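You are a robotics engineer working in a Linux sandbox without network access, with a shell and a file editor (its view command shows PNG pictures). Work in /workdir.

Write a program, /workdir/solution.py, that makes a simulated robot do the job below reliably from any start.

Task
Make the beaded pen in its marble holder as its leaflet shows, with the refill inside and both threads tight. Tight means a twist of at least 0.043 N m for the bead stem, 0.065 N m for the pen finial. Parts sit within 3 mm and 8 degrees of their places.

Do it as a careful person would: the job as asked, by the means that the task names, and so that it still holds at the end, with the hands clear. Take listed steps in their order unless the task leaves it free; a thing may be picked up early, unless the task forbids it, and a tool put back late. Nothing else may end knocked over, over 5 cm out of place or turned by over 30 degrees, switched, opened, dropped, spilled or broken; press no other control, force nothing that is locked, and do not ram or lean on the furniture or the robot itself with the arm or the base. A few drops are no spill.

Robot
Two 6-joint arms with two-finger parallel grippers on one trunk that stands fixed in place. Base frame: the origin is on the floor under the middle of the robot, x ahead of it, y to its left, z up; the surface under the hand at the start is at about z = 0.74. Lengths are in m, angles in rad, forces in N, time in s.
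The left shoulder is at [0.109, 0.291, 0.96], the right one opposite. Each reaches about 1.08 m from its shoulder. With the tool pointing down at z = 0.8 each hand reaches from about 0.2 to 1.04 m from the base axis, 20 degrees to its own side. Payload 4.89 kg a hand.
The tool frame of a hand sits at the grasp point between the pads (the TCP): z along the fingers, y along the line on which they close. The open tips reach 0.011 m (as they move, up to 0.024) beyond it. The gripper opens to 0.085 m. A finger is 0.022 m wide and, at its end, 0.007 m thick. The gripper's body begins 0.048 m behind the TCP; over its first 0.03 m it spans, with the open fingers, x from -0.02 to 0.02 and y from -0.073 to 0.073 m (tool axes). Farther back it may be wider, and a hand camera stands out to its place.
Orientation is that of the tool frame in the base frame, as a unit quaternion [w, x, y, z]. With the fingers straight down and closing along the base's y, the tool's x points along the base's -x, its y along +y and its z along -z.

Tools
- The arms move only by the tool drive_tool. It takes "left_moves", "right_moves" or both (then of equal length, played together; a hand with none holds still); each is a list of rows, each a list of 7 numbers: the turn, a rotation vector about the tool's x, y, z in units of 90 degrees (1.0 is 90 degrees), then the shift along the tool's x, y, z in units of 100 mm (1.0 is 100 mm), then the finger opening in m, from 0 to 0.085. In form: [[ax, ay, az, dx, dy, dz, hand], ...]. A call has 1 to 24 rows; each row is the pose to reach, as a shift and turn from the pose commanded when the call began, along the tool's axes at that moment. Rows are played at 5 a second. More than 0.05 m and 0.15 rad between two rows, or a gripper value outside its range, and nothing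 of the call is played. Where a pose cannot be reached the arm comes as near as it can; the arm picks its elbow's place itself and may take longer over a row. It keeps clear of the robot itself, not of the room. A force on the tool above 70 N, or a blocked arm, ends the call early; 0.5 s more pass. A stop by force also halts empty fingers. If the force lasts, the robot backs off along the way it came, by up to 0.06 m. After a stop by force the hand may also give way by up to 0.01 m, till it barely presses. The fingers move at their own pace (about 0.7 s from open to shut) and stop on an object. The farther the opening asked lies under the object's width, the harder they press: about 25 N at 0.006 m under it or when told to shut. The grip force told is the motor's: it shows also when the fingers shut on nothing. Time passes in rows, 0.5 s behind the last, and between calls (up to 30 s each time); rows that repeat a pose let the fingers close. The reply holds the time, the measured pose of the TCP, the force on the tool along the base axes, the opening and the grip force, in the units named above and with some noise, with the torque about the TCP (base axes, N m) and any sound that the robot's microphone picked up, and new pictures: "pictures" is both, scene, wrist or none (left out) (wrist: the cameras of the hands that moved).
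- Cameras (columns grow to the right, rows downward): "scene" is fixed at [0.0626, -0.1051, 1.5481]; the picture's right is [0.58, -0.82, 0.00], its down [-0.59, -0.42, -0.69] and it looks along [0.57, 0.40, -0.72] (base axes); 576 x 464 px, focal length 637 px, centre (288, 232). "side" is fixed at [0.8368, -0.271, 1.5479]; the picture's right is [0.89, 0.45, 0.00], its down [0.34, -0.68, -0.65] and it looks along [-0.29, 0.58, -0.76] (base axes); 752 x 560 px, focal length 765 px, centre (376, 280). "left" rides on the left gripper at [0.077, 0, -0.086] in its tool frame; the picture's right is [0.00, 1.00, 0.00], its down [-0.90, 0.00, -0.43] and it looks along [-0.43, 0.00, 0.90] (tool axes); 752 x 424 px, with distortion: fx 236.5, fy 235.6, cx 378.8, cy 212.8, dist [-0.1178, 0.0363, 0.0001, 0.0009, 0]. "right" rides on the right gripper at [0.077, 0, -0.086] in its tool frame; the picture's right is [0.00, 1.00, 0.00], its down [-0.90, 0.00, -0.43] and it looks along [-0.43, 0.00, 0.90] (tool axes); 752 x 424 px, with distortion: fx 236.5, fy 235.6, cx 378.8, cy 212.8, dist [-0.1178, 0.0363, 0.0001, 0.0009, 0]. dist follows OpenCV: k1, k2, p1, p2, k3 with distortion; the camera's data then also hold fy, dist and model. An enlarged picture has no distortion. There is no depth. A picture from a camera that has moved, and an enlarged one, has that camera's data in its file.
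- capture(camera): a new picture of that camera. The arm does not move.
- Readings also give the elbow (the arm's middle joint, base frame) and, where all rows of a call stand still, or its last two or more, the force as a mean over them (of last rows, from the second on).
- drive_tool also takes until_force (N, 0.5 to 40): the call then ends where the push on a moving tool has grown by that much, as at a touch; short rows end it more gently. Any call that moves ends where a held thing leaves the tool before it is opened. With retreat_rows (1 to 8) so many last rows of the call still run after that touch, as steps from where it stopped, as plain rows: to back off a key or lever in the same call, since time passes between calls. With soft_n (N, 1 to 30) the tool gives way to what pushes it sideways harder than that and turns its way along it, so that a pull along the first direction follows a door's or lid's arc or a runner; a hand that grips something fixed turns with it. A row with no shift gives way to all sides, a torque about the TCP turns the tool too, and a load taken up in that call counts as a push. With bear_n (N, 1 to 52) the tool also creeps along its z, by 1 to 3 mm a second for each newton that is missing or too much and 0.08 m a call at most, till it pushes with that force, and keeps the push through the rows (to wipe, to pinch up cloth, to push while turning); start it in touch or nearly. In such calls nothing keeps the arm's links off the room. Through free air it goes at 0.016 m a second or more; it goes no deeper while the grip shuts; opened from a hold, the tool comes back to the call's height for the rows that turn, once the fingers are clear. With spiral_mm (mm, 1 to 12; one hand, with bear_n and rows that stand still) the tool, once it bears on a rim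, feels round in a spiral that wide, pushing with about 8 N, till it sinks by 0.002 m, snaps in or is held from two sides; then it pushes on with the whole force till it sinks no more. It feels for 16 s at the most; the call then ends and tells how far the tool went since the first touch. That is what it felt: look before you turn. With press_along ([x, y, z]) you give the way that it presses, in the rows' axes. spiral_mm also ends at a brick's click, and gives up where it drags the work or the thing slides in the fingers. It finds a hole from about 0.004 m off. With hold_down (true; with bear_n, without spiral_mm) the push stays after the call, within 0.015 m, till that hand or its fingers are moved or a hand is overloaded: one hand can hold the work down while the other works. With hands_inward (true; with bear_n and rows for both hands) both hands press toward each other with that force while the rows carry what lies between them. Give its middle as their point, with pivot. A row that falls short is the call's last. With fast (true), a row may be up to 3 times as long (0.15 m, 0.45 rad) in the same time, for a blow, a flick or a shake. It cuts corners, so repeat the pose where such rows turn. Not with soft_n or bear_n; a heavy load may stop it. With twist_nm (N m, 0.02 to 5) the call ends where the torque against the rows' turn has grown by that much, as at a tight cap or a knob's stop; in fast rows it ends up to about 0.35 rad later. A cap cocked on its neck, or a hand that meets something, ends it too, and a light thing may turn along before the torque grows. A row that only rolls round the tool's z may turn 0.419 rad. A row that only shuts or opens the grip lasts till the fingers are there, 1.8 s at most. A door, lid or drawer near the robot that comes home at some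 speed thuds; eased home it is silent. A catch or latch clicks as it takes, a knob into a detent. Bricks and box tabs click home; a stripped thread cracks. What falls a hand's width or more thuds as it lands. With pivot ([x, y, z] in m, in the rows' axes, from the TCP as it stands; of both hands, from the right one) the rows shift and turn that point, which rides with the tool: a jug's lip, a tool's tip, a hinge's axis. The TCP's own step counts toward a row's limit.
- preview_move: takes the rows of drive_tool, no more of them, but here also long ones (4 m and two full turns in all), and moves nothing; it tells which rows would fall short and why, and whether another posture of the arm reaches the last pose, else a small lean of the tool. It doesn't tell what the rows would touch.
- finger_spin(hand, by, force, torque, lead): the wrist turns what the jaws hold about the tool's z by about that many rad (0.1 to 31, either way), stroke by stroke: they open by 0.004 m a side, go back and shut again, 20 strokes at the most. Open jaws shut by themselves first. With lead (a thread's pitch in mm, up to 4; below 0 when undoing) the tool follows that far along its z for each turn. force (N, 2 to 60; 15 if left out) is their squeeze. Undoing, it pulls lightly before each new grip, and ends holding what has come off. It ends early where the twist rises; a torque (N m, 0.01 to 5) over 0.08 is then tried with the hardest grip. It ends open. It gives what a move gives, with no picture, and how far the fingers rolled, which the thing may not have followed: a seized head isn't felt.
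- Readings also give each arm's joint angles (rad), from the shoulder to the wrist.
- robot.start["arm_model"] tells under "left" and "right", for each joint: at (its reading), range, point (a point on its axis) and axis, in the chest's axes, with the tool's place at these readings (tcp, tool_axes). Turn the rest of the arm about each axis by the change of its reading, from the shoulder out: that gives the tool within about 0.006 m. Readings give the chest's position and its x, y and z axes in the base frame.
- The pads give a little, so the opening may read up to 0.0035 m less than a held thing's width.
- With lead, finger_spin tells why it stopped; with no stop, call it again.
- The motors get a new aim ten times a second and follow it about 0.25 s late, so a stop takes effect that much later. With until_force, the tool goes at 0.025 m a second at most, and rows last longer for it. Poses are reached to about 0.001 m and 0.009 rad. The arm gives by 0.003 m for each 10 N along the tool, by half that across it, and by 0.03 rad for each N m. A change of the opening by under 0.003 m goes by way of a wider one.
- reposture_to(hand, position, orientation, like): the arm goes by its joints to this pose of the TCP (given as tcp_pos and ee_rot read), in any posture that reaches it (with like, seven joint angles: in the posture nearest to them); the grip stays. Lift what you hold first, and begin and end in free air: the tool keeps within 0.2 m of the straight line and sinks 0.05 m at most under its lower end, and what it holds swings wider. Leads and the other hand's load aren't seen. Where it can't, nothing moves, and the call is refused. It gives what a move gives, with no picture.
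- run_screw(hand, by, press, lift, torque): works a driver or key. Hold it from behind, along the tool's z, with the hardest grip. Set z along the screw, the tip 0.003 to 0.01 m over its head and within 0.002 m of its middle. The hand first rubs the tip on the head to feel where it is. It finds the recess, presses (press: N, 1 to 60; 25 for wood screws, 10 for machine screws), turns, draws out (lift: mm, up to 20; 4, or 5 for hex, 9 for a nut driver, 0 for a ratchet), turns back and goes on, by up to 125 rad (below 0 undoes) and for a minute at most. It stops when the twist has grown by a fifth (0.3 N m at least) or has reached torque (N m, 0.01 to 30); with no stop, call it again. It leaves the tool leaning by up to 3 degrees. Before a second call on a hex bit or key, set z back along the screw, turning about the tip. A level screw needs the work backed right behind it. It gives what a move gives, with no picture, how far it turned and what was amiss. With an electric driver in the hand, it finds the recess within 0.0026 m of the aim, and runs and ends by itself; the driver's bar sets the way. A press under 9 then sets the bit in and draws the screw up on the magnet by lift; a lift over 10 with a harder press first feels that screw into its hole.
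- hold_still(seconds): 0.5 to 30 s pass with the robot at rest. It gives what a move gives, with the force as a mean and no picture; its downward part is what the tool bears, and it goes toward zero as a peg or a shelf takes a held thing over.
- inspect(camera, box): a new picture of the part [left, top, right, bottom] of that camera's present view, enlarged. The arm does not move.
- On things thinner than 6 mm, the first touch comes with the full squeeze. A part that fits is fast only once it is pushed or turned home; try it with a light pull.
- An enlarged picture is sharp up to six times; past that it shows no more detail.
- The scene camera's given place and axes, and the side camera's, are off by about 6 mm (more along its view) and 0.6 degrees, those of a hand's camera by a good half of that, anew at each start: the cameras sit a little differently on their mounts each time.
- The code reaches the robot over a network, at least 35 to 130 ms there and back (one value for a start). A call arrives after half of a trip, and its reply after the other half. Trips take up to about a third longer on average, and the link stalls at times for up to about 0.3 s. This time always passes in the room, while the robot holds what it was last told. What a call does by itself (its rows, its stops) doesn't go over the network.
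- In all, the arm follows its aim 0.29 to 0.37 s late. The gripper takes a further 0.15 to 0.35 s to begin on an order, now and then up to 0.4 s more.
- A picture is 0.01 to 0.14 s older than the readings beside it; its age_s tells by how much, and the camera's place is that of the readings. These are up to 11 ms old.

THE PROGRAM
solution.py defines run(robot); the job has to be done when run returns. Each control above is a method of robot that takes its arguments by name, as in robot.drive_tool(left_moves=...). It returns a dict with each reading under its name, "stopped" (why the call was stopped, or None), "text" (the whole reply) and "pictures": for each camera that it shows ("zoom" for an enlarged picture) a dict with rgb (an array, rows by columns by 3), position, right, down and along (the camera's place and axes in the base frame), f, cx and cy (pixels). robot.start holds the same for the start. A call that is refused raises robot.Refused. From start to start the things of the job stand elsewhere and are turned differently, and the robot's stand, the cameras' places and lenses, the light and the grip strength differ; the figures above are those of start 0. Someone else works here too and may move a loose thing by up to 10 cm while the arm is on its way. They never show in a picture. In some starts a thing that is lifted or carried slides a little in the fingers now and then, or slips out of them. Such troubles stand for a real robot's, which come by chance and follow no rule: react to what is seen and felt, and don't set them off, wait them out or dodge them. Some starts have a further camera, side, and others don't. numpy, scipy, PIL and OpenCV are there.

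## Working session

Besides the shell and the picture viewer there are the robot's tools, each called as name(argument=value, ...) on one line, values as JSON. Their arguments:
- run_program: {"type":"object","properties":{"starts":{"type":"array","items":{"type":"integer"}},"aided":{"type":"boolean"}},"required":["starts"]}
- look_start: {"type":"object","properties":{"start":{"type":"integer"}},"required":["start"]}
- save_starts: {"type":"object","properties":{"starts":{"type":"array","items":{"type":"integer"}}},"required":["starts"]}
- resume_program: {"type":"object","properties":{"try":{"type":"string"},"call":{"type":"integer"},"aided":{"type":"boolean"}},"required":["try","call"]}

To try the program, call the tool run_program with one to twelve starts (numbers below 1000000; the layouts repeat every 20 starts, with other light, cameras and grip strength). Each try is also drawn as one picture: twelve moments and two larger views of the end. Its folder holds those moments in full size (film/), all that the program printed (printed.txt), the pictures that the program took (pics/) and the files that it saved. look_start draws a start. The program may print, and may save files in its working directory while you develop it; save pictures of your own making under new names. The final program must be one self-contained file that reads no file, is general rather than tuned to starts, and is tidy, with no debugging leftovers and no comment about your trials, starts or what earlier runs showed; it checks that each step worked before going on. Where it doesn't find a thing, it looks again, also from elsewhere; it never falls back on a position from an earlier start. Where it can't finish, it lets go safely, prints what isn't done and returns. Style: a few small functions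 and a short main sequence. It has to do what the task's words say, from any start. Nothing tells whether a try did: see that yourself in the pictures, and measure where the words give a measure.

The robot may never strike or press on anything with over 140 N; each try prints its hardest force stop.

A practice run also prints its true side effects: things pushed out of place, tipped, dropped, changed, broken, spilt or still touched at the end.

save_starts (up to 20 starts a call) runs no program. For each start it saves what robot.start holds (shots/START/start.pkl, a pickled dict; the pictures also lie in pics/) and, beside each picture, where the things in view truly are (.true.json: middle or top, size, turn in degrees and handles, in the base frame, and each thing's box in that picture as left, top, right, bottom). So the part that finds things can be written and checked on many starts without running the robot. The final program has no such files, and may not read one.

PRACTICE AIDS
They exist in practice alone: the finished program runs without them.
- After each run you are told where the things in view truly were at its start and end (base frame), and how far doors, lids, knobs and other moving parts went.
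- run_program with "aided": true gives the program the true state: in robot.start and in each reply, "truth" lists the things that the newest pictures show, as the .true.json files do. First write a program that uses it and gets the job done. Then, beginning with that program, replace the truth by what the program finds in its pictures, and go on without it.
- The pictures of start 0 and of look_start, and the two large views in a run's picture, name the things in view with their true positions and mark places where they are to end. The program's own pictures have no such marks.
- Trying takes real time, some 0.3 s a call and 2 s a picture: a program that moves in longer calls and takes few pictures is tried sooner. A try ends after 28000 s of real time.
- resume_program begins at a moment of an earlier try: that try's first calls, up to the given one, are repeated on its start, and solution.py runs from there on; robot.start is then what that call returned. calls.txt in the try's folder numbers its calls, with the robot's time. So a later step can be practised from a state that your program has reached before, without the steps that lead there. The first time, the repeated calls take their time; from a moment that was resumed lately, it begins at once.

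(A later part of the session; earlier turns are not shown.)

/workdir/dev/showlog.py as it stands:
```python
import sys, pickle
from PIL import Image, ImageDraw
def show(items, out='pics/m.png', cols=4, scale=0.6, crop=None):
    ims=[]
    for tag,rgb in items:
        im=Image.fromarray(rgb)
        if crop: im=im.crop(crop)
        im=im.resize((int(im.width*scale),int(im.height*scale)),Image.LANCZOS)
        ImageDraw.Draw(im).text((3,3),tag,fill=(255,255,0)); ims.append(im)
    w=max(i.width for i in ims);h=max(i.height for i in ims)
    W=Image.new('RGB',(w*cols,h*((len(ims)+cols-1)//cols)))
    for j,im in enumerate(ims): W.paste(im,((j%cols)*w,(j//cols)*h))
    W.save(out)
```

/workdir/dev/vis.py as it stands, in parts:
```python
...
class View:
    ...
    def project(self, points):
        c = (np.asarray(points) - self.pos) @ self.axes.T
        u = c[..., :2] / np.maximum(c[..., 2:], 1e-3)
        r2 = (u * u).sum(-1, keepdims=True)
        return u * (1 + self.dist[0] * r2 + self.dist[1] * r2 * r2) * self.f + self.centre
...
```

View /workdir/pics/m.png

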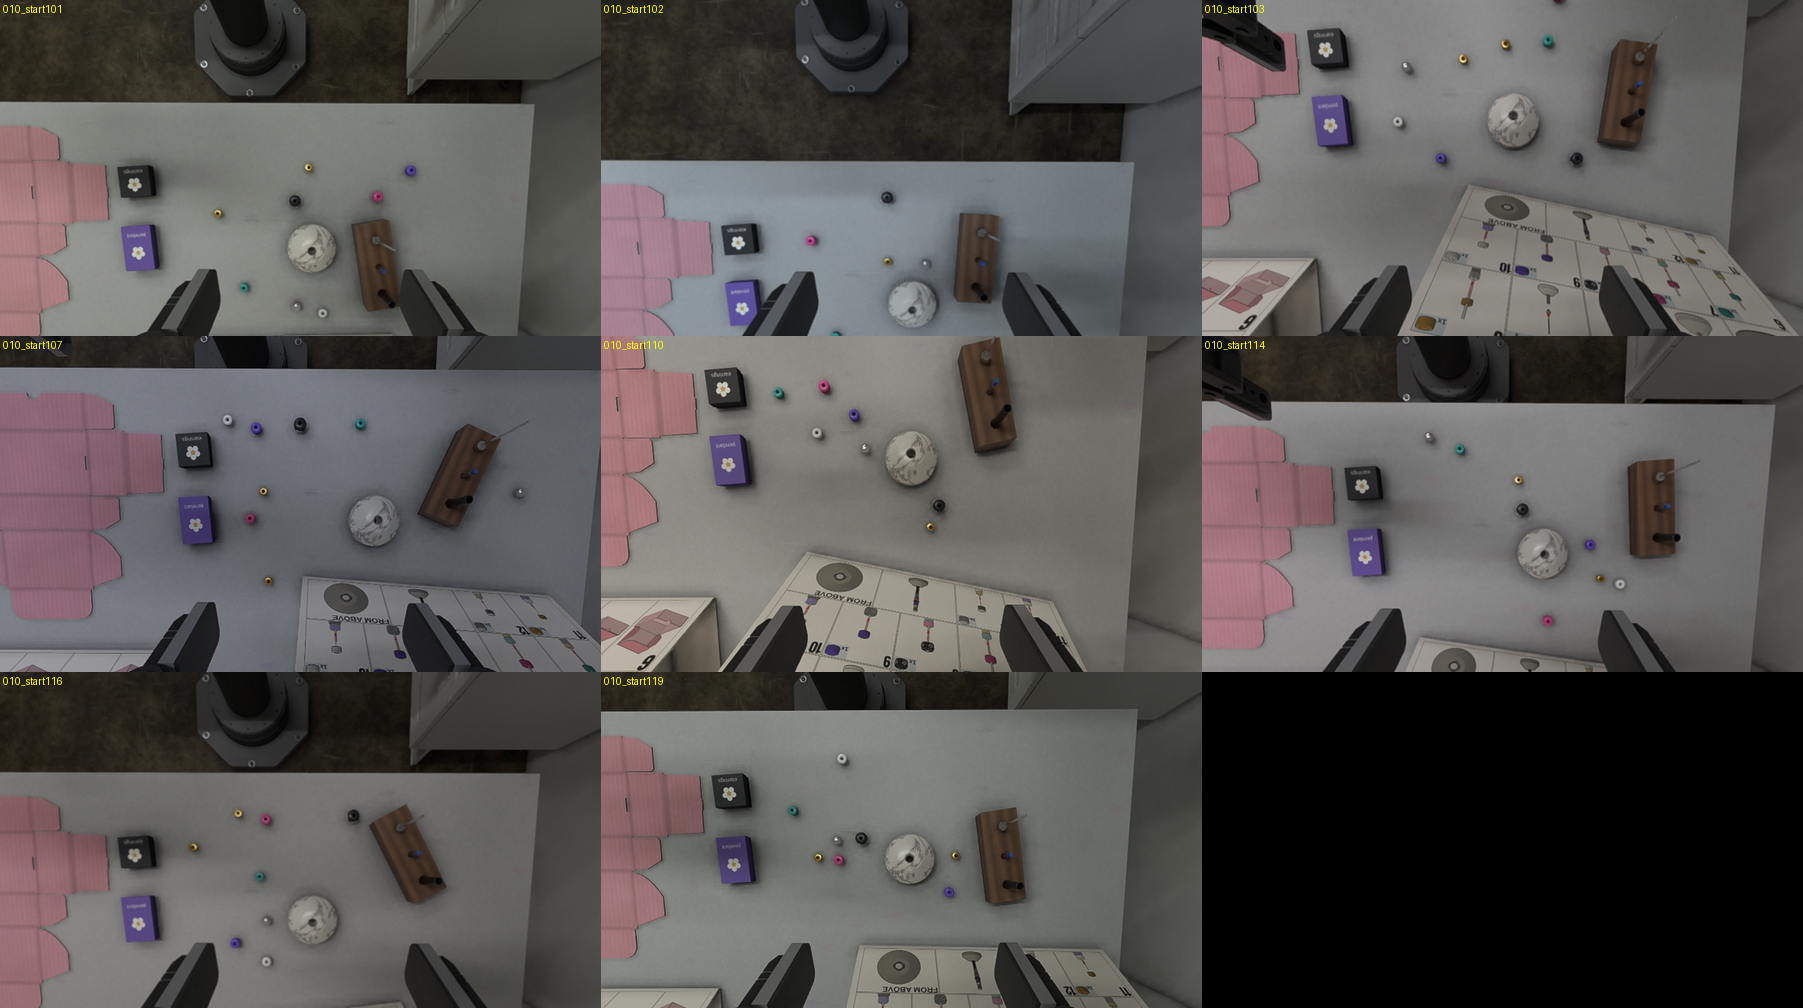

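```bash
cd /workdir; python3 -c "
import sys,glob; sys.path.insert(0,'dev')
from showlog import *
from vis import *
it=[]
for key in ('finial','white','daisy'):
  for f in sorted(glob.glob('runs/010*/log.pkl')):
    L=pickle.load(open(f,'rb'))
    for l in L:
        if key in l['tag']:
            t=[t for t in L[0]['truth'] if t['name']==l['tag']][0]
            u,v=View(l['pic']).project(np.array(t['centre'])).astype(int)
            im=np.pad(l['pic']['rgb'],((200,200),(200,200),(0,0)))
            it.append((f[-11:-8],im[v+140:v+260,u+140:u+260]))
show(it,cols=8,scale=1.4)
"
```

```text
(no output)
```

View /workdir/pics/m.png

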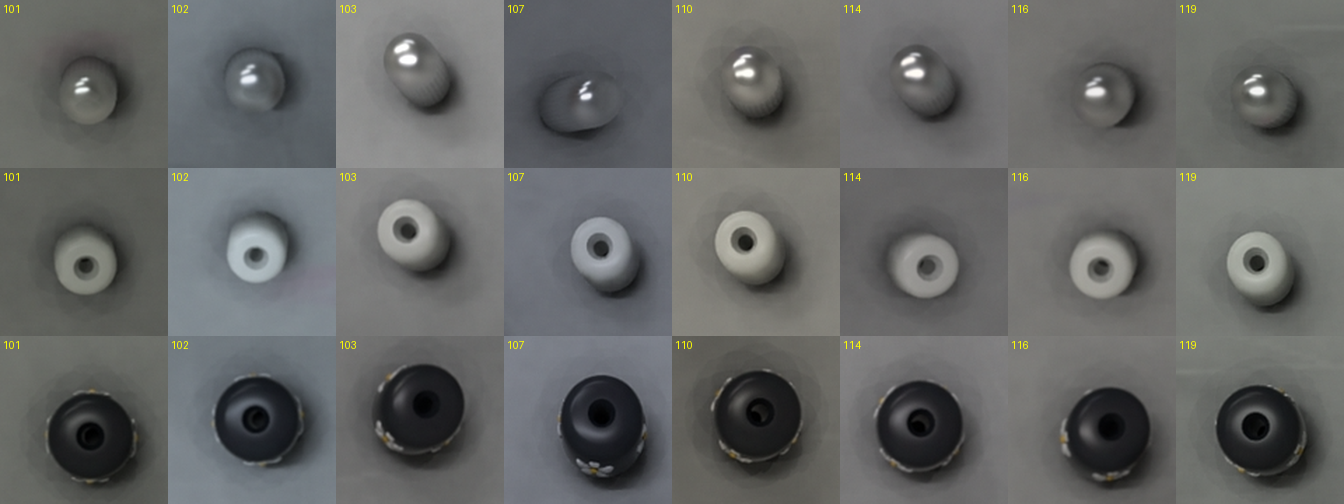

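```bash
cd /workdir && ls && ls dev runs && cat dev/base.py && cat dev/vis.py
```

```text
dev
mont.py
pics
runs
shots
solution.py
start0
dev:
base.py
e1.py
e2.py
e3.py
e4.py
e5.py
e6.py
e7.py
e8.py
kin.py
showlog.py
t1.py
vis.py

runs:
002_start0
003_start0
004_start0
005_start0
006_start0
007_start0
008_start0
009_start0
010_start101
010_start102
010_start103
010_start107
010_start110
010_start114
010_start116
010_start119
import pickle
import numpy as np
from scipy.spatial.transform import Rotation as Rot

DOWN = np.diag([-1.0, 1.0, -1.0])
LOG = []

def down(yaw=0.0, tilt=0.0):
    return Rot.from_euler('z', yaw).as_matrix() @ DOWN @ Rot.from_euler('y', tilt).as_matrix()

class Hand:
    def __init__(self, robot, side):
        self.robot, self.side = robot, side
        self.read(robot.start)
        self.opening = min(0.085, self.width)
    def read(self, r):
        s = self.side
        self.reply = r
        self.pos = np.array(r[s + '_tcp_pos'])
        w, x, y, z = r[s + '_ee_rot']
        self.rot = Rot.from_quat([x, y, z, w]).as_matrix()
        self.width = r[s + '_gripper_width']
        self.force = np.array(r[s + '_force'])
        self.torque = np.array(r[s + '_ft_torque'])
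        return r
    def drive(self, rows, **kw):
        return self.read(self.robot.drive_tool(**{self.side + '_moves': [[float(v) for v in r] for r in rows]}, **kw))
    def move(self, pos=None, rot=None, opening=None, step=0.04, hold=0, **kw):
        if opening is not None: self.opening = opening
        pos = self.pos if pos is None else np.asarray(pos, float)
        rot = self.rot if rot is None else rot
        while True:
            shift = self.rot.T @ (pos - self.pos)
            turn = Rot.from_matrix(self.rot.T @ rot).as_rotvec()
            n = max(1, int(np.ceil(max(np.linalg.norm(shift) / step, np.linalg.norm(turn) / 0.14))))
            ks = list(range(1, n + 1)) + [n] * hold
            rows = [[*(turn * k / n / (np.pi / 2)), *(shift * k / n * 10), self.opening] for k in ks[:24]]
            r = self.drive(rows, **kw)
            if n <= 24 or r['stopped']: return r
    def settle(self, pos, rot, tol=0.0002):
        for _ in range(3):
            if np.linalg.norm(self.pos - pos) < tol: break
            self.move(pos, rot)
    def grip(self, opening):
        self.opening = opening
        return self.drive([[0] * 6 + [opening]])
    def look(self, box=None, tag=''):
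        if box is None:
            p = self.robot.capture(camera=self.side)['pictures'][self.side]
        else:
            p = self.robot.inspect(camera=self.side, box=[int(v) for v in box])['pictures']['zoom']
        LOG.append(dict(tag=tag, side=self.side, pic=p, pos=self.pos, rot=self.rot, width=self.width))
        return p
    def pixel(self, point):
        c = self.rot.T @ (np.asarray(point) - self.pos) - [0.077, 0, -0.086]
        c = np.array([[0, 1, 0], [-0.903, 0, -0.43], [-0.43, 0, 0.903]]) @ c
        u = c[:2] / c[2]; r2 = u @ u
        return u * (1 - 0.1178 * r2 + 0.0363 * r2 * r2) * 236 + [378.8, 212.8]
    def zoom(self, point, z=6, tag=''):
        u, v = self.pixel(point)
        w, h = 376 / z, 212 / z
        u = np.clip(u, w, 752 - w); v = np.clip(v, h, 424 - h)
        return self.look([u - w, v - h, u + w, v + h], tag)
    def say(self, tag=''):
        r = self.reply
        print(tag, 't', r.get('time'), 'pos', np.round(self.pos, 4), 'F', self.force, 'T', self.torque, 'w', self.width, 'g', r.get(self.side + '_grasp_force'), 'stop', r['stopped'],
              '|', [l for l in r['text'].split('\n') if not l.startswith(('left_', 'right_', 'chest', 'time', 'left joints', 'right joints'))])

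def dump():
    pickle.dump(LOG, open('log.pkl', 'wb'))

def truth(r, *names):
    return [t for t in r.get('truth', []) if any(n in t['name'] for n in names)]

def spy(robot, point, cam='side', half=0.07):
    p = robot.start['pictures'][cam] if cam in robot.start.get('pictures', {}) else robot.capture(camera=cam)['pictures'][cam]
    d = np.asarray(point) - p['position']; z = d @ p['along']
    u, v = p['cx'] + p['f'] * d @ p['right'] / z, p['cy'] + p['f'] * d @ p['down'] / z
    h = half * p['f'] / z
    H, W = p['rgb'].shape[:2]
    r = robot.inspect(camera=cam, box=[int(max(0, u - h * 1.3)), int(max(0, v - h)), int(min(W, u + h * 1.3)), int(min(H, v + h))])
    return r

def tell(r, *names):
    for t in truth(r, *names): print('   truth', t['name'], t['centre'], 'yaw', t.get('yaw'), 'tilt', t.get('tilt'), t.get('foot_top_z'))

def side_rot(az, dip):
    z = np.array([np.cos(az) * np.cos(dip), np.sin(az) * np.cos(dip), -np.sin(dip)])
    y = np.array([np.sin(az), -np.cos(az), 0])
    return np.c_[np.cross(y, z), y, z]

def quat(R):
    x, y, z, w = Rot.from_matrix(R).as_quat()
    return [float(w), float(x), float(y), float(z)]
import numpy as np, cv2
from scipy.ndimage import map_coordinates
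from scipy.optimize import least_squares
from scipy.spatial.transform import Rotation as Rot
X, Y, Z = np.eye(3)

def unit(v):
    return v / np.linalg.norm(v, axis=-1, keepdims=True)

class View:
    def __init__(self, pic, mount=np.zeros(6)):
        self.pic, self.rgb = pic, pic['rgb']
        self.f = np.array([pic['f'], pic.get('fy', pic['f'])])
        self.centre = np.array([pic['cx'], pic['cy']]) - 0.5
        self.dist = np.array(pic.get('dist', np.zeros(5)), float)
        self.given = Rot.from_matrix([pic['right'], pic['down'], pic['along']]).as_matrix()
        self.remount(mount)
        self._slopes = None
    def remount(self, mount):
        self.pos = self.pic['position'] + mount[:3] @ self.given
        self.axes = Rot.from_rotvec(mount[3:]).as_matrix() @ self.given
        return self
    def project(self, points):
        c = (np.asarray(points) - self.pos) @ self.axes.T
        u = c[..., :2] / np.maximum(c[..., 2:], 1e-3)
        r2 = (u * u).sum(-1, keepdims=True)
        return u * (1 + self.dist[0] * r2 + self.dist[1] * r2 * r2) * self.f + self.centre
    def slopes(self):
        if self._slopes is None:
            g = cv2.GaussianBlur(np.log(self.rgb.astype(np.float32) + 15), (0, 0), 1.0)
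            self._slopes = cv2.Sobel(g, -1, 1, 0) / 8, cv2.Sobel(g, -1, 0, 1) / 8
        return self._slopes
    def edge(self, px, normals):
        m = px.astype(np.float32)
        gx, gy = (cv2.remap(g, m[..., 0], m[..., 1], cv2.INTER_LINEAR) for g in self.slopes())
        nx, ny = normals[:, None, :1], normals[:, None, 1:]
        return np.maximum(np.linalg.norm(gx * nx + gy * ny, axis=-1) - np.linalg.norm(gx * ny - gy * nx, axis=-1), 0)

def frame(axis):
    u = unit(np.cross(axis, X if abs(axis[0]) < 0.8 else Y))
    return u, np.cross(axis, u)

def ring(centre, radius, axis=Z, n=48):
    u, v = frame(axis)
    a = np.linspace(0, 2 * np.pi, n, endpoint=False)[:, None]
    return np.stack([centre + radius * (np.cos(a) * u + np.sin(a) * v), np.cos(a) * v - np.sin(a) * u], 1)

def outline(view, foot, profile, axis=Z, n=96):
    P = np.concatenate([ring(foot + h * axis, r, axis, 72)[:, 0] for r, h in profile])
    px = view.project(P)
    k = cv2.convexHull(px.astype(np.float32), returnPoints=False)[:, 0]
    k = np.r_[k, k[0]]
    s = np.r_[0, np.cumsum(np.linalg.norm(np.diff(px[k], axis=0), axis=1))]
    t = np.linspace(0, s[-1], n, endpoint=False)
    Q = np.stack([np.interp(t, s, P[k, i]) for i in range(3)], 1)
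    ray = unit(Q - view.pos)
    d = np.roll(ray, -1, 0) - np.roll(ray, 1, 0)
    return np.stack([Q, unit(d)], 1)

def normals(view, edges):
    px = view.project(edges[:, 0])
    t = unit(view.project(edges[:, 0] + 1e-4 * edges[:, 1]) - px)
    return px, np.stack([t[:, 1], -t[:, 0]], 1)

def peaks(view, px, n, reach):
    steps = np.arange(-reach, reach + 0.01, 0.25)
    e = view.edge(px[:, None] + steps[:, None] * n[:, None], n)
    k = (e * (1 - 0.4 * (steps / reach) ** 2)).argmax(1)
    strength = e[np.arange(len(k)), k]
    return steps[k], strength * (k > 0) * (k < len(steps) - 1)

def draw(view, edges, colour=(0, 255, 0), img=None, scale=1):
    img = cv2.resize(view.rgb, None, fx=scale, fy=scale, interpolation=cv2.INTER_CUBIC) if img is None else img
    for p in view.project(edges[:, 0]):
        cv2.circle(img, tuple(np.round((p + .5) * scale - .5).astype(int).tolist()), 1 if scale > 1 else 0, colour, -1)
    return img
```

```bash
cd /workdir && cat dev/t1.py && cat dev/showlog.py && cat dev/kin.py && cat mont.py
```

```text
import sys,pickle; sys.path.insert(0,'dev')
from vis import *; from showlog import show
np.set_printoptions(precision=2,suppress=True,linewidth=150)
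L=pickle.load(open('runs/003_start0/log.pkl','rb'))
H=np.array([.635,.23,.782])
def gn(view,fn,x0,reaches=(12,6,3,2)):
    x=np.array(x0,float)
    for reach in reaches:
        e=fn(x); px,n=normals(view,e); off,st=peaks(view,px,n,reach); tgt=px+off[:,None]*n
        w=st/(st+0.02)
        r=least_squares(lambda x:((view.project(fn(x)[:,0])-tgt)*n).sum(1)*w,x,loss='cauchy',f_scale=reach/5,x_scale=1e-3); x=r.x
    return x,np.median(np.abs(r.fun))
out=[]
for l in L:
    if l['tag']=='holder' and 'dist' not in l['pic']:
        v=View(l['pic'])
        f=lambda x:ring(np.r_[x[:2],.7805],x[2],n=90)
        x,e=gn(v,f,[.635,.23,.0063],(8,4,2,2)); print('bore',(x-[.635,.23,0])*1000,e)
        f2=lambda y:ring(np.r_[x[:2],y[0]],y[1],n=90)
        y,e=gn(v,f2,[.782,.0079],(4,3,2)); print('   chamfer',y*1000,e)
        f3=lambda y:ring(np.r_[x[:2],y[0]],y[1],n=120)
        y3,e=gn(v,f3,[.756,.04],(14,8,4,2)); print('   outer',y3*1000,e)
        img=draw(v,f(x)); draw(v,f2(y),img=img); draw(v,f3(y3),img=img); out.append(('h',img))
        print('   tcp-cam', l['rot'].T@(v.pos-l['pos'])*1000)
show(out,cols=3,scale=0.8)
import sys, pickle
from PIL import Image, ImageDraw
def show(items, out='pics/m.png', cols=4, scale=0.6, crop=None):
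    ims=[]
    for tag,rgb in items:
        im=Image.fromarray(rgb)
        if crop: im=im.crop(crop)
        im=im.resize((int(im.width*scale),int(im.height*scale)),Image.LANCZOS)
        ImageDraw.Draw(im).text((3,3),tag,fill=(255,255,0)); ims.append(im)
    w=max(i.width for i in ims);h=max(i.height for i in ims)
    W=Image.new('RGB',(w*cols,h*((len(ims)+cols-1)//cols)))
    for j,im in enumerate(ims): W.paste(im,((j%cols)*w,(j//cols)*h))
    W.save(out)
import pickle, numpy as np
from scipy.spatial.transform import Rotation as Rot
from scipy.optimize import least_squares
s=pickle.load(open('shots/0/start.pkl','rb'))
def fk(side,q):
    m=s['arm_model'][side]
    R=np.eye(3); t=np.zeros(3); pts=[]
    for i in range(7):
        a=np.array(m['axis'][i]); p=np.array(m['point'][i])
        pts.append(R@p+t+[0,0,.96])
        if np.linalg.norm(a)==0: continue
        Q=Rot.from_rotvec(a/np.linalg.norm(a)*(q[i]-m['at'][i])).as_matrix()
        t=t+R@(p-Q@p); R=R@Q
    return R@np.array(m['tcp'])+t+[0,0,.96], R@np.array(m['tool_axes']).T, np.array(pts)
def ik(side,pos,rot,n=40):
    m=s['arm_model'][side]; rg=np.array(m['range']); idx=[0,1,3,4,5,6]; out=[]
    rng=np.random.default_rng(0)
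    for k in range(n):
        def f(x):
            q=np.zeros(7); q[idx]=x; p,R,_=fk(side,q)
            return np.r_[p-pos,0.2*Rot.from_matrix(R@rot.T).as_rotvec()]
        r=least_squares(f,rng.uniform(rg[idx,0],rg[idx,1]),bounds=(rg[idx,0],rg[idx,1]))
        if r.cost<1e-8:
            q=np.zeros(7); q[idx]=r.x
            if not any(np.allclose(q,o,atol=.02) for o in out): out.append(q)
    return out
def side_rot(az,dip):
    z=np.array([np.cos(az)*np.cos(dip),np.sin(az)*np.cos(dip),-np.sin(dip)])
    y=np.array([np.sin(az),-np.cos(az),0]); return np.c_[np.cross(y,z),y,z]
if __name__=='__main__':
    np.set_printoptions(precision=3,suppress=True,linewidth=160)
    print(side_rot(1.1,.26))
    for pos in ([.53,.23,.805],[.85,.26,.805],[.5,-.1,.95]):
        for az in (55,75):
            for q in ik('right',np.array(pos),side_rot(np.radians(az),np.radians(15)),25):
                if abs(q[0])<1.8: print(pos,az,q,'elbow',fk('right',q)[2][3],'w1',fk('right',q)[2][4],'w2',fk('right',q)[2][5])
import sys
from PIL import Image, ImageDraw
def mont(files,out,cols=2,scale=1.0):
    ims=[Image.open(f).convert('RGB') for f in files]
    ims=[im.resize((int(im.width*scale),int(im.height*scale)),Image.LANCZOS) for im in ims]
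    w=max(i.width for i in ims);h=max(i.height for i in ims)
    rows=(len(ims)+cols-1)//cols
    W=Image.new('RGB',(w*cols,h*rows))
    for j,im in enumerate(ims):
        ImageDraw.Draw(im).text((3,3),files[j].split('/')[-1],fill=(255,255,0))
        W.paste(im,((j%cols)*w,(j//cols)*h))
    W.save(out)
if __name__=='__main__':
    mont(sys.argv[4:],sys.argv[1],int(sys.argv[2]),float(sys.argv[3]))
```

```bash
cd /workdir && for i in 2 3 4 5 6 7 8; do echo "#### e$i"; cat dev/e$i.py; done
```

```text
#### e2
def run(robot):
    L = Hand(robot, 'left')
    T = {t['name']: np.array(t['centre']) for t in robot.start['truth']}
    H = np.array([0.635, 0.23, 0.782])
    R = down(0.28 + 0.4)
    def fetch(n, z, w):
        P = T[n]
        L.move(np.r_[P[:2], 0.93], R, opening=0.03)
        L.move(np.r_[P[:2], z], R); L.settle(np.r_[P[:2], z], R); L.say('at ' + n)
        L.zoom(L.pos - [0, 0, 0.015], 4, n + ' open')
        L.grip(0.0); L.say('grip')
        L.move(L.pos + [0, 0, 0.05], R, step=0.01); L.say('lift')
        L.move(np.r_[P[:2], 0.93], R)
        L.zoom(L.pos - [0, 0, 0.04], 3, n + ' held')
    fetch('pen barrel', 0.826, 0.012)
    P = np.r_[H[:2], 0.826 + 0.038 + 0.004]
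    L.move(np.r_[H[:2], 0.93], R); L.move(P, R); L.settle(P, R); L.say('over')
    L.zoom(H + [0, 0, 0.01], 5, 'barrel over')
    for k in range(5):
        L.move(L.pos - [0, 0, 0.01], R, step=0.002, until_force=6); L.say('down')
        if L.reply['stopped']: break
    tell(spy(robot, H + [0, 0, 0.03]), 'barrel', 'holder')
    L.move(L.pos - [0, 0, 0.01], R, step=0.001, until_force=15); L.say('push')
    tell(spy(robot, H + [0, 0, 0.03]), 'barrel', 'holder')
    L.grip(0.03); L.say('open')
    L.move(L.pos + [0, 0, 0.04], R); L.zoom(H + [0, 0, 0.03], 4, 'barrel in')
    L.move(np.r_[H[:2], 0.93], R)
    r = spy(robot, H + [0, 0, 0.03]); tell(r, 'barrel', 'holder')
    top = truth(r, 'barrel')[0]['foot_top_z'][1]
    fetch('ink refill', 0.813, 0.006)
    P = np.r_[H[:2], top + 0.063 + 0.004]
    L.move(np.r_[H[:2], 0.93], R); L.move(P, R); L.settle(P, R); L.say('over')
    L.zoom(np.r_[H[:2], top + 0.01], 5, 'refill over')
    L.move(np.r_[H[:2], top + 0.026], R, step=0.004, until_force=3); L.say('down')
    tell(spy(robot, H + [0, 0, 0.05]), 'barrel', 'refill')
    L.grip(0.03); L.say('open')
    L.move(L.pos + [0, 0, 0.02], R); L.zoom(np.r_[H[:2], top], 6, 'refill in')
    L.move(np.r_[H[:2], 0.93], R)
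    tell(spy(robot, H + [0, 0, 0.05]), 'barrel', 'refill')
    fetch('bead stem', 0.86, 0.003)
    P = np.r_[H[:2], top + 0.093 + 0.004]
    L.move(np.r_[H[:2], 0.94], R); L.move(P, R); L.settle(P, R); L.say('over')
    L.zoom(np.r_[H[:2], top + 0.01], 6, 'stem over')
    L.move(L.pos - [0, 0, 0.015], R, step=0.001, until_force=3); L.say('down')
    tell(spy(robot, H + [0, 0, 0.07]), 'barrel', 'stem')
    L.zoom(np.r_[H[:2], top + 0.01], 6, 'stem on')
    dump()
#### e3
def run(robot):
    L = Hand(robot, 'left') if 'left_tcp_pos' in robot.start else None
    H = np.array([0.635, 0.23, 0.782])
    for k in range(4):
        r = L.read(robot.finger_spin(hand='left', by=4.0, force=30, lead=1.0)); L.say('spin')
        r = spy(robot, H + [0, 0, 0.07]); tell(r, 'barrel', 'stem', 'holder')
    L.zoom(H + [0, 0, 0.05], 6, 'stem on')
    print(L.reply['text'])
#### e4
def run(robot):
    L = Hand(robot, 'left'); L.opening = 0.0
    R = Hand(robot, 'right')
    H = np.array([0.635, 0.23, 0.803])
    r = R.read(robot.reposture_to(hand='right', position=[0.56, -0.22, 1.0], orientation=quat(side_rot(0.35, 0.2)), like=[0.05, 0.1, 0, 2.2, 0.5, -1.4, 0.0]))
    print(r['text'])
    robot.capture(camera='side')
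    az = np.arctan2(H[1] + 0.42, H[0] - 0.06)
    Q = side_rot(az, 0.2)
    R.move(H - 0.10 * Q[:, 2] + [0, 0, 0.05], Q, opening=0.04); R.say('near'); print(R.reply['right_joint angles'])
    R.move(H - 0.06 * Q[:, 2], Q); R.say('near')
    R.look(tag='r'); R.zoom(H, 3, 'r')
    R.move(H - 0.010 * Q[:, 2], Q, step=0.01); R.settle(H - 0.010 * Q[:, 2], Q); R.say('at')
    R.zoom(H, 3, 'r')
    R.grip(0.0); R.say('grip')
    R.look(tag='r')
    r = spy(robot, H + [0, 0, 0.05], half=0.15); tell(r, 'barrel', 'stem', 'holder')
    for k in range(3):
        r = L.read(robot.finger_spin(hand='left', by=8.0, force=30, lead=1.0)); L.say('spin'); R.read(r); R.say('   right')
        r = spy(robot, H + [0, 0, 0.05]); tell(r, 'barrel', 'stem', 'holder')
    L.zoom(H + [0, 0, 0.03], 6, 'stem on')
    dump()
#### e5
def twist(robot, L, R, n=8):
    a = []
    for _ in range(n):
        r = robot.hold_still(seconds=0.5); L.read(r); R.read(r)
        lever = np.r_[L.pos[:2] - R.pos[:2], 0]
        a.append([L.torque[2], R.torque[2] - np.cross(lever, np.array(r['right_mean force']))[2]])
    a = np.array(a)
    print('    twist', a.mean(0).round(3), 'sd', a.std(0).round(3), 'g', r['left_grasp_force'])
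    return r

def run(robot):
    L = Hand(robot, 'left'); R = Hand(robot, 'right')
    H = np.array([0.635, 0.23, 0.803])
    def show(*n):
        r = robot.inspect(camera='side', box=[380, 280, 460, 380]); tell(r, *n)
    r = twist(robot, L, R); print(r['text'])
    L.grip(0.0); L.say('grip'); twist(robot, L, R, 4)
    print(L.reply['text'][-300:])
    for k in range(2):
        L.drive([[0, 0, 0.05 * (i + 1), 0, 0, 0, 0.0] for i in range(4)]); L.say('turn')
        twist(robot, L, R); show('stem', 'barrel')
    r = L.read(robot.finger_spin(hand='left', by=1.0, force=60, torque=0.09)); L.say('spin60'); show('stem', 'barrel')
    r = L.read(robot.finger_spin(hand='left', by=1.0, force=60, torque=0.09, lead=0.01)); L.say('spin60'); show('stem', 'barrel')
    r = L.read(robot.finger_spin(hand='left', by=1.0, force=60, torque=0.3)); L.say('spin60'); show('stem', 'barrel')
#### e6
def twist(robot, L, R, n=4):
    a = [[L.torque[2], 0]]
    for _ in range(n):
        r = robot.hold_still(seconds=0.5); L.read(r); R.read(r)
        lever = np.r_[L.pos[:2] - R.pos[:2], 0]
        a.append([L.torque[2], R.torque[2] - np.cross(lever, np.array(r['right_mean force']))[2]])
    a = np.array(a)
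    print('    twist L', a[:, 0], 'R', a[1:, 1].round(3), 'mean', a[1:].mean(0).round(3), 'F', r['left_mean force'])
    return r

def run(robot):
    L = Hand(robot, 'left'); R = Hand(robot, 'right')
    def show(*n):
        r = robot.inspect(camera='side', box=[380, 280, 460, 380]); tell(r, *n)
    P = np.array([0.6353, 0.2298, 0.91])
    L.move(P, down(-0.5), opening=0.024)
    L.move(P - [0, 0, 0.06], down(-0.5), step=0.004, until_force=2); L.say('palm')
    R.zoom([0.635, 0.23, 0.85], 2); L.look()
    L.move(P + [0, 0, 0.045], down(-0.5))
    C = np.array([0.6353, 0.2298, 0.8305])
    yaw = -0.3
    Q = down(yaw, -0.5)
    print('tool z', Q[:, 2], 'x', Q[:, 0])
    L.move(P + [0, 0, 0.045], Q)
    L.move(C - 0.017 * Q[:, 2], Q, step=0.01, until_force=3); L.say('collar')
    L.settle(C - 0.017 * Q[:, 2], Q)
    L.grip(0.0); L.say('grip')
    R.zoom([0.635, 0.23, 0.85], 2); show('stem', 'barrel')
    twist(robot, L, R)
    axis = Q.T @ [0, 0, -1]
    for k in range(14):
        a = np.radians(3 if k < 8 else 8)
        L.drive([[*(axis * a * (i + 1) / 2 / (np.pi / 2)), 0, 0, 0, 0.0] for i in range(2)], pivot=[0, 0, 0.017]); L.say('turn')
        print('    hand yaw', np.degrees(np.arctan2(-L.rot[0, 1], L.rot[1, 1])).round(1))
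        twist(robot, L, R, 2); show('stem', 'barrel')
#### e7
def run(robot):
    L = Hand(robot, 'left'); R = Hand(robot, 'right')
    T = {'brass1': (0.622, 0.105, .008), 'teal': (0.721, 0.248, .01), 'pink': (0.599, 0.034, .012), 'daisy': (0.718, 0.092, .016), 'purple': (0.668, 0.126, .012), 'white': (0.479, 0.246, .01), 'brass2': (0.456, 0.16, .008), 'finial': (0.541, 0.265, .014)}
    def show(*n):
        r = robot.inspect(camera='side', box=[370, 260, 470, 380]); tell(r, *n); return r
    H = np.array([0.635, 0.23, 0.803])
    L.move([0.635, 0.23, 0.97], down(0), opening=0.03)
    R.grip(0.04); Q = R.rot.copy(); R.move(R.pos - 0.06 * Q[:, 2]); R.move([0.56, -0.22, 1.0], side_rot(0.35, 0.2))
    p0 = L.pos.copy(); c = np.zeros(3)
    for d in [(0,0,0),(0,0,0),(0,0,0),(.001,0,0),(.001,0,0),(-.001,0,0),(-.001,0,0),(0,.0005,0),(0,.0005,0),(0,-.001,0),(0,0,.01),(0,0,-.01)]:
        c += d
        L.drive([[0, 0, 0, *(down(0).T @ d * 10), 0.03]])
        print('cmd', np.round(c * 1000, 1), 'err', np.round((L.pos - p0 - c) * 1000, 1), 't', L.reply['time'])
    seat = 0.836
    for n, (x, y, h) in T.items():
        Q = down(0)
        L.move([x, y, 0.96], Q, opening=0.03)
        L.move([x, y, 0.79], Q); L.zoom([x, y, 0.745], 6, n + ' look')
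        L.move([x, y, 0.766], Q); L.grip(0.0); L.say(n + ' grip')
        L.move([x, y, 0.96], Q)
        P = np.array([0.635, 0.23, 0.92 + 0.026 + 0.012])
        if n == 'finial': break
        L.move(P, Q); L.say('over'); L.zoom(P - [0, 0, 0.04], 5, n + ' over')
        if n in ('brass1', 'pink', 'white'):
            L.move(P, down(1.57)); L.zoom(P - [0, 0, 0.04], 5, n + ' over90'); L.move(P, Q)
        L.move([0.635, 0.23, max(seat + 0.0265, 0.92 - 0.044)], Q, step=0.005, until_force=2.5); L.say('down')
        L.zoom(L.pos - [0, 0, 0.025], 5, n + ' down')
        L.grip(0.03); L.move([0.635, 0.23, 0.96], Q)
        show('stem', 'holder', n[:5])
        seat += h
    dump()
#### e8
def run(robot):
    L = Hand(robot, 'left')
    T = {}
    L.move([0.70, 0.22, 1.09], down(0, 0.35), opening=0.085)
    for box in (None, [141, 35, 611, 300]):
        r = robot.capture(camera='left') if box is None else robot.inspect(camera='left', box=box)
        LOG.append(dict(tag='survey', pic=list(r['pictures'].values())[0], pos=L.pos, rot=L.rot, truth=r['truth']))
    for t in LOG[0]['truth']:
        if any(k in t['name'] for k in ('finial', 'white', 'daisy', 'holder', 'block')):
            L.zoom(t['centre'], 6, t['name'])
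    dump()
```

View /workdir/start0/pics/000_side.png

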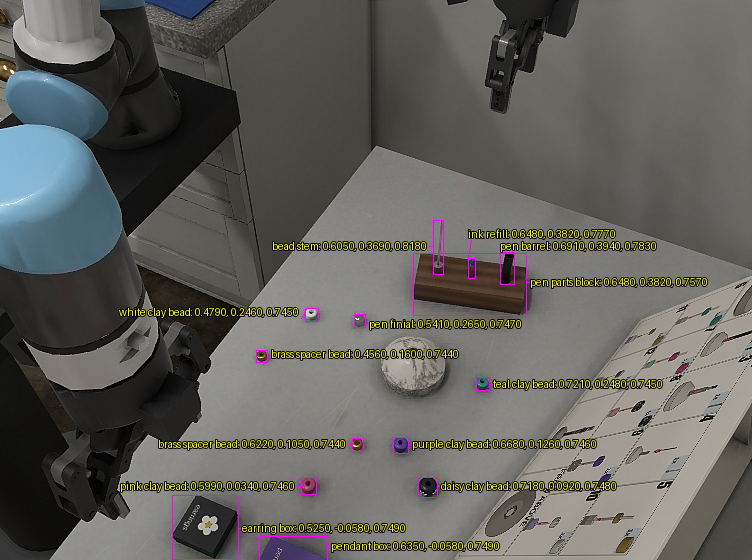

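```bash
cd /workdir && cat > /tmp/a.py <<'E'
import sys,pickle; sys.path.insert(0,'dev')
from showlog import show
it=[]
for s in (101,102,103,107):
    L=pickle.load(open(f'runs/010_start{s}/log.pkl','rb'))
    it.append((str(s),L[1]['pic']['rgb']))
show(it,cols=2,scale=1.0)
print(L[0]['truth'][0]); print(L[1]['pic'].keys()); print({k:v for k,v in L[1]['pic'].items() if k!='rgb'}, L[1]['pic']['rgb'].shape)
print([t['name'] for t in L[0]['truth']])
E
python3 /tmp/a.py
```

```text
{'name': 'pen barrel', 'centre': [0.609, 0.442, 0.783], 'size': [0.012, 0.012, 0.078], 'yaw': -113.0, 'tilt': 0, 'foot_top_z': [0.744, 0.822]}
dict_keys(['position', 'right', 'down', 'along', 'f', 'cx', 'cy', 'age_s', 'rgb'])
{'position': array([0.6569, 0.2214, 1.1944]), 'right': array([ 0.003 ,  1.    , -0.0024]), 'down': array([ 0.9951, -0.0027,  0.099 ]), 'along': array([ 0.099 , -0.0027, -0.9951]), 'f': 338.6, 'cx': 381.6, 'cy': 282.0, 'age_s': 0.025} (421, 752, 3)
['pen barrel', 'ink refill', 'brass spacer bead', 'teal clay bead', 'pink clay bead', 'daisy clay bead', 'purple clay bead', 'white clay bead', 'brass spacer bead', 'bead stem', 'pen finial', 'earring box', 'pendant box', 'pink mailer left inner wall', 'pink mailer left wall top', 'marble pen holder']
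```

View /workdir/pics/m.png

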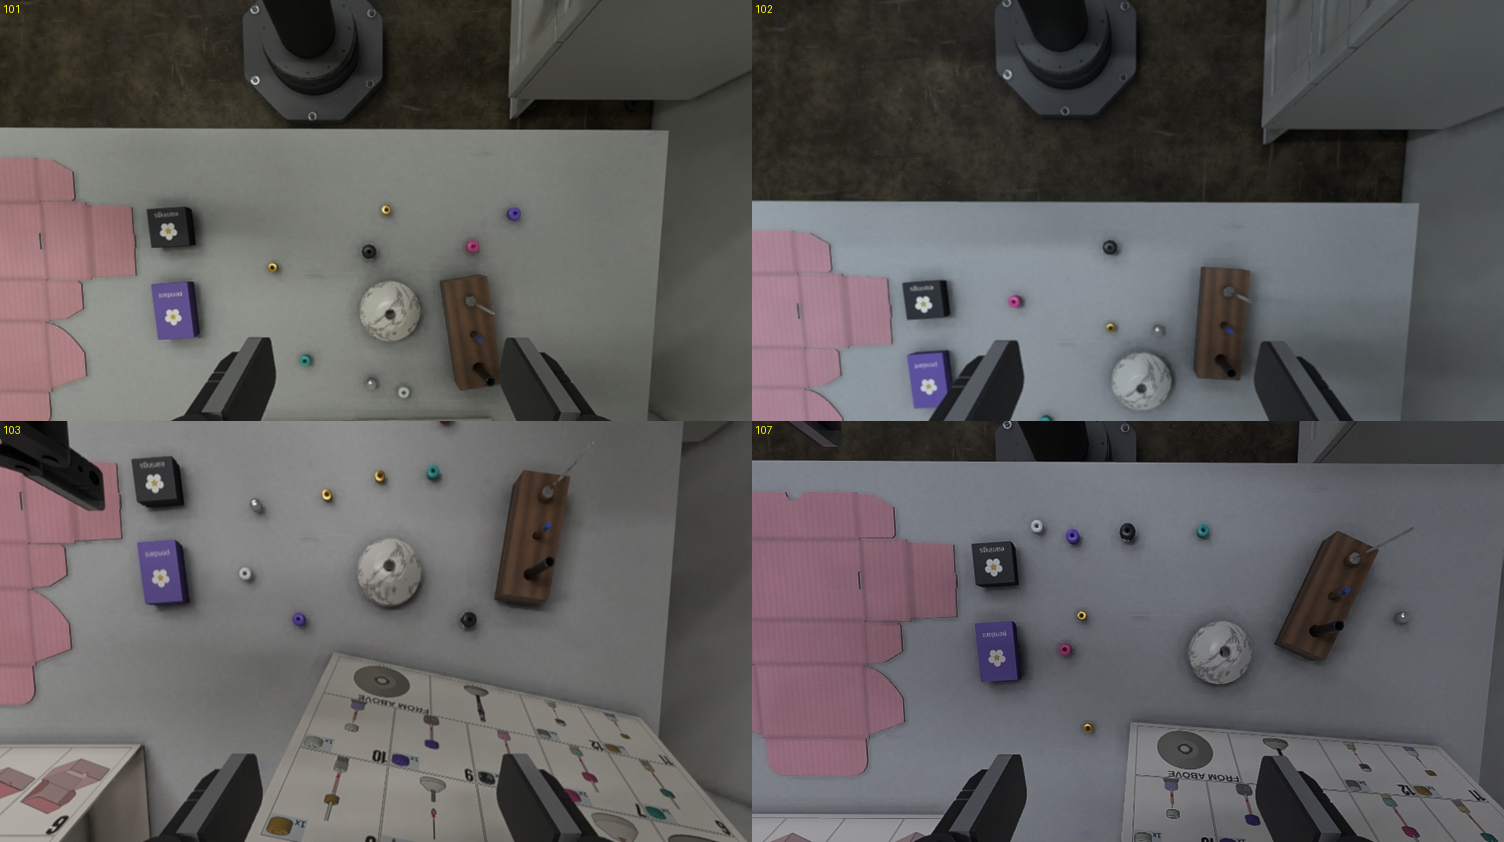

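```bash
cd /workdir && cat > /tmp/a.py <<'E'
import sys,pickle; sys.path.insert(0,'dev')
from showlog import show
L=pickle.load(open('runs/009_start0/log.pkl','rb'))
print([l['tag'] for l in L])
show([(l['tag'],l['pic']['rgb']) for l in L if 'look' in l['tag']],out='pics/m1.png',cols=4,scale=1.0,crop=(200,0,552,424))
show([(l['tag'],l['pic']['rgb']) for l in L if 'over' in l['tag']],out='pics/m2.png',cols=5,scale=1.0,crop=(230,0,522,424))
E
python3 /tmp/a.py
```

```text
['brass1 look', 'brass1 over', 'brass1 over90', 'brass1 down', 'teal look', 'teal over', 'teal down', 'pink look', 'pink over', 'pink over90', 'pink down', 'daisy look', 'daisy over', 'daisy down', 'purple look', 'purple over', 'purple down', 'white look', 'white over', 'white over90', 'white down', 'brass2 look', 'brass2 over', 'brass2 down', 'finial look']
```

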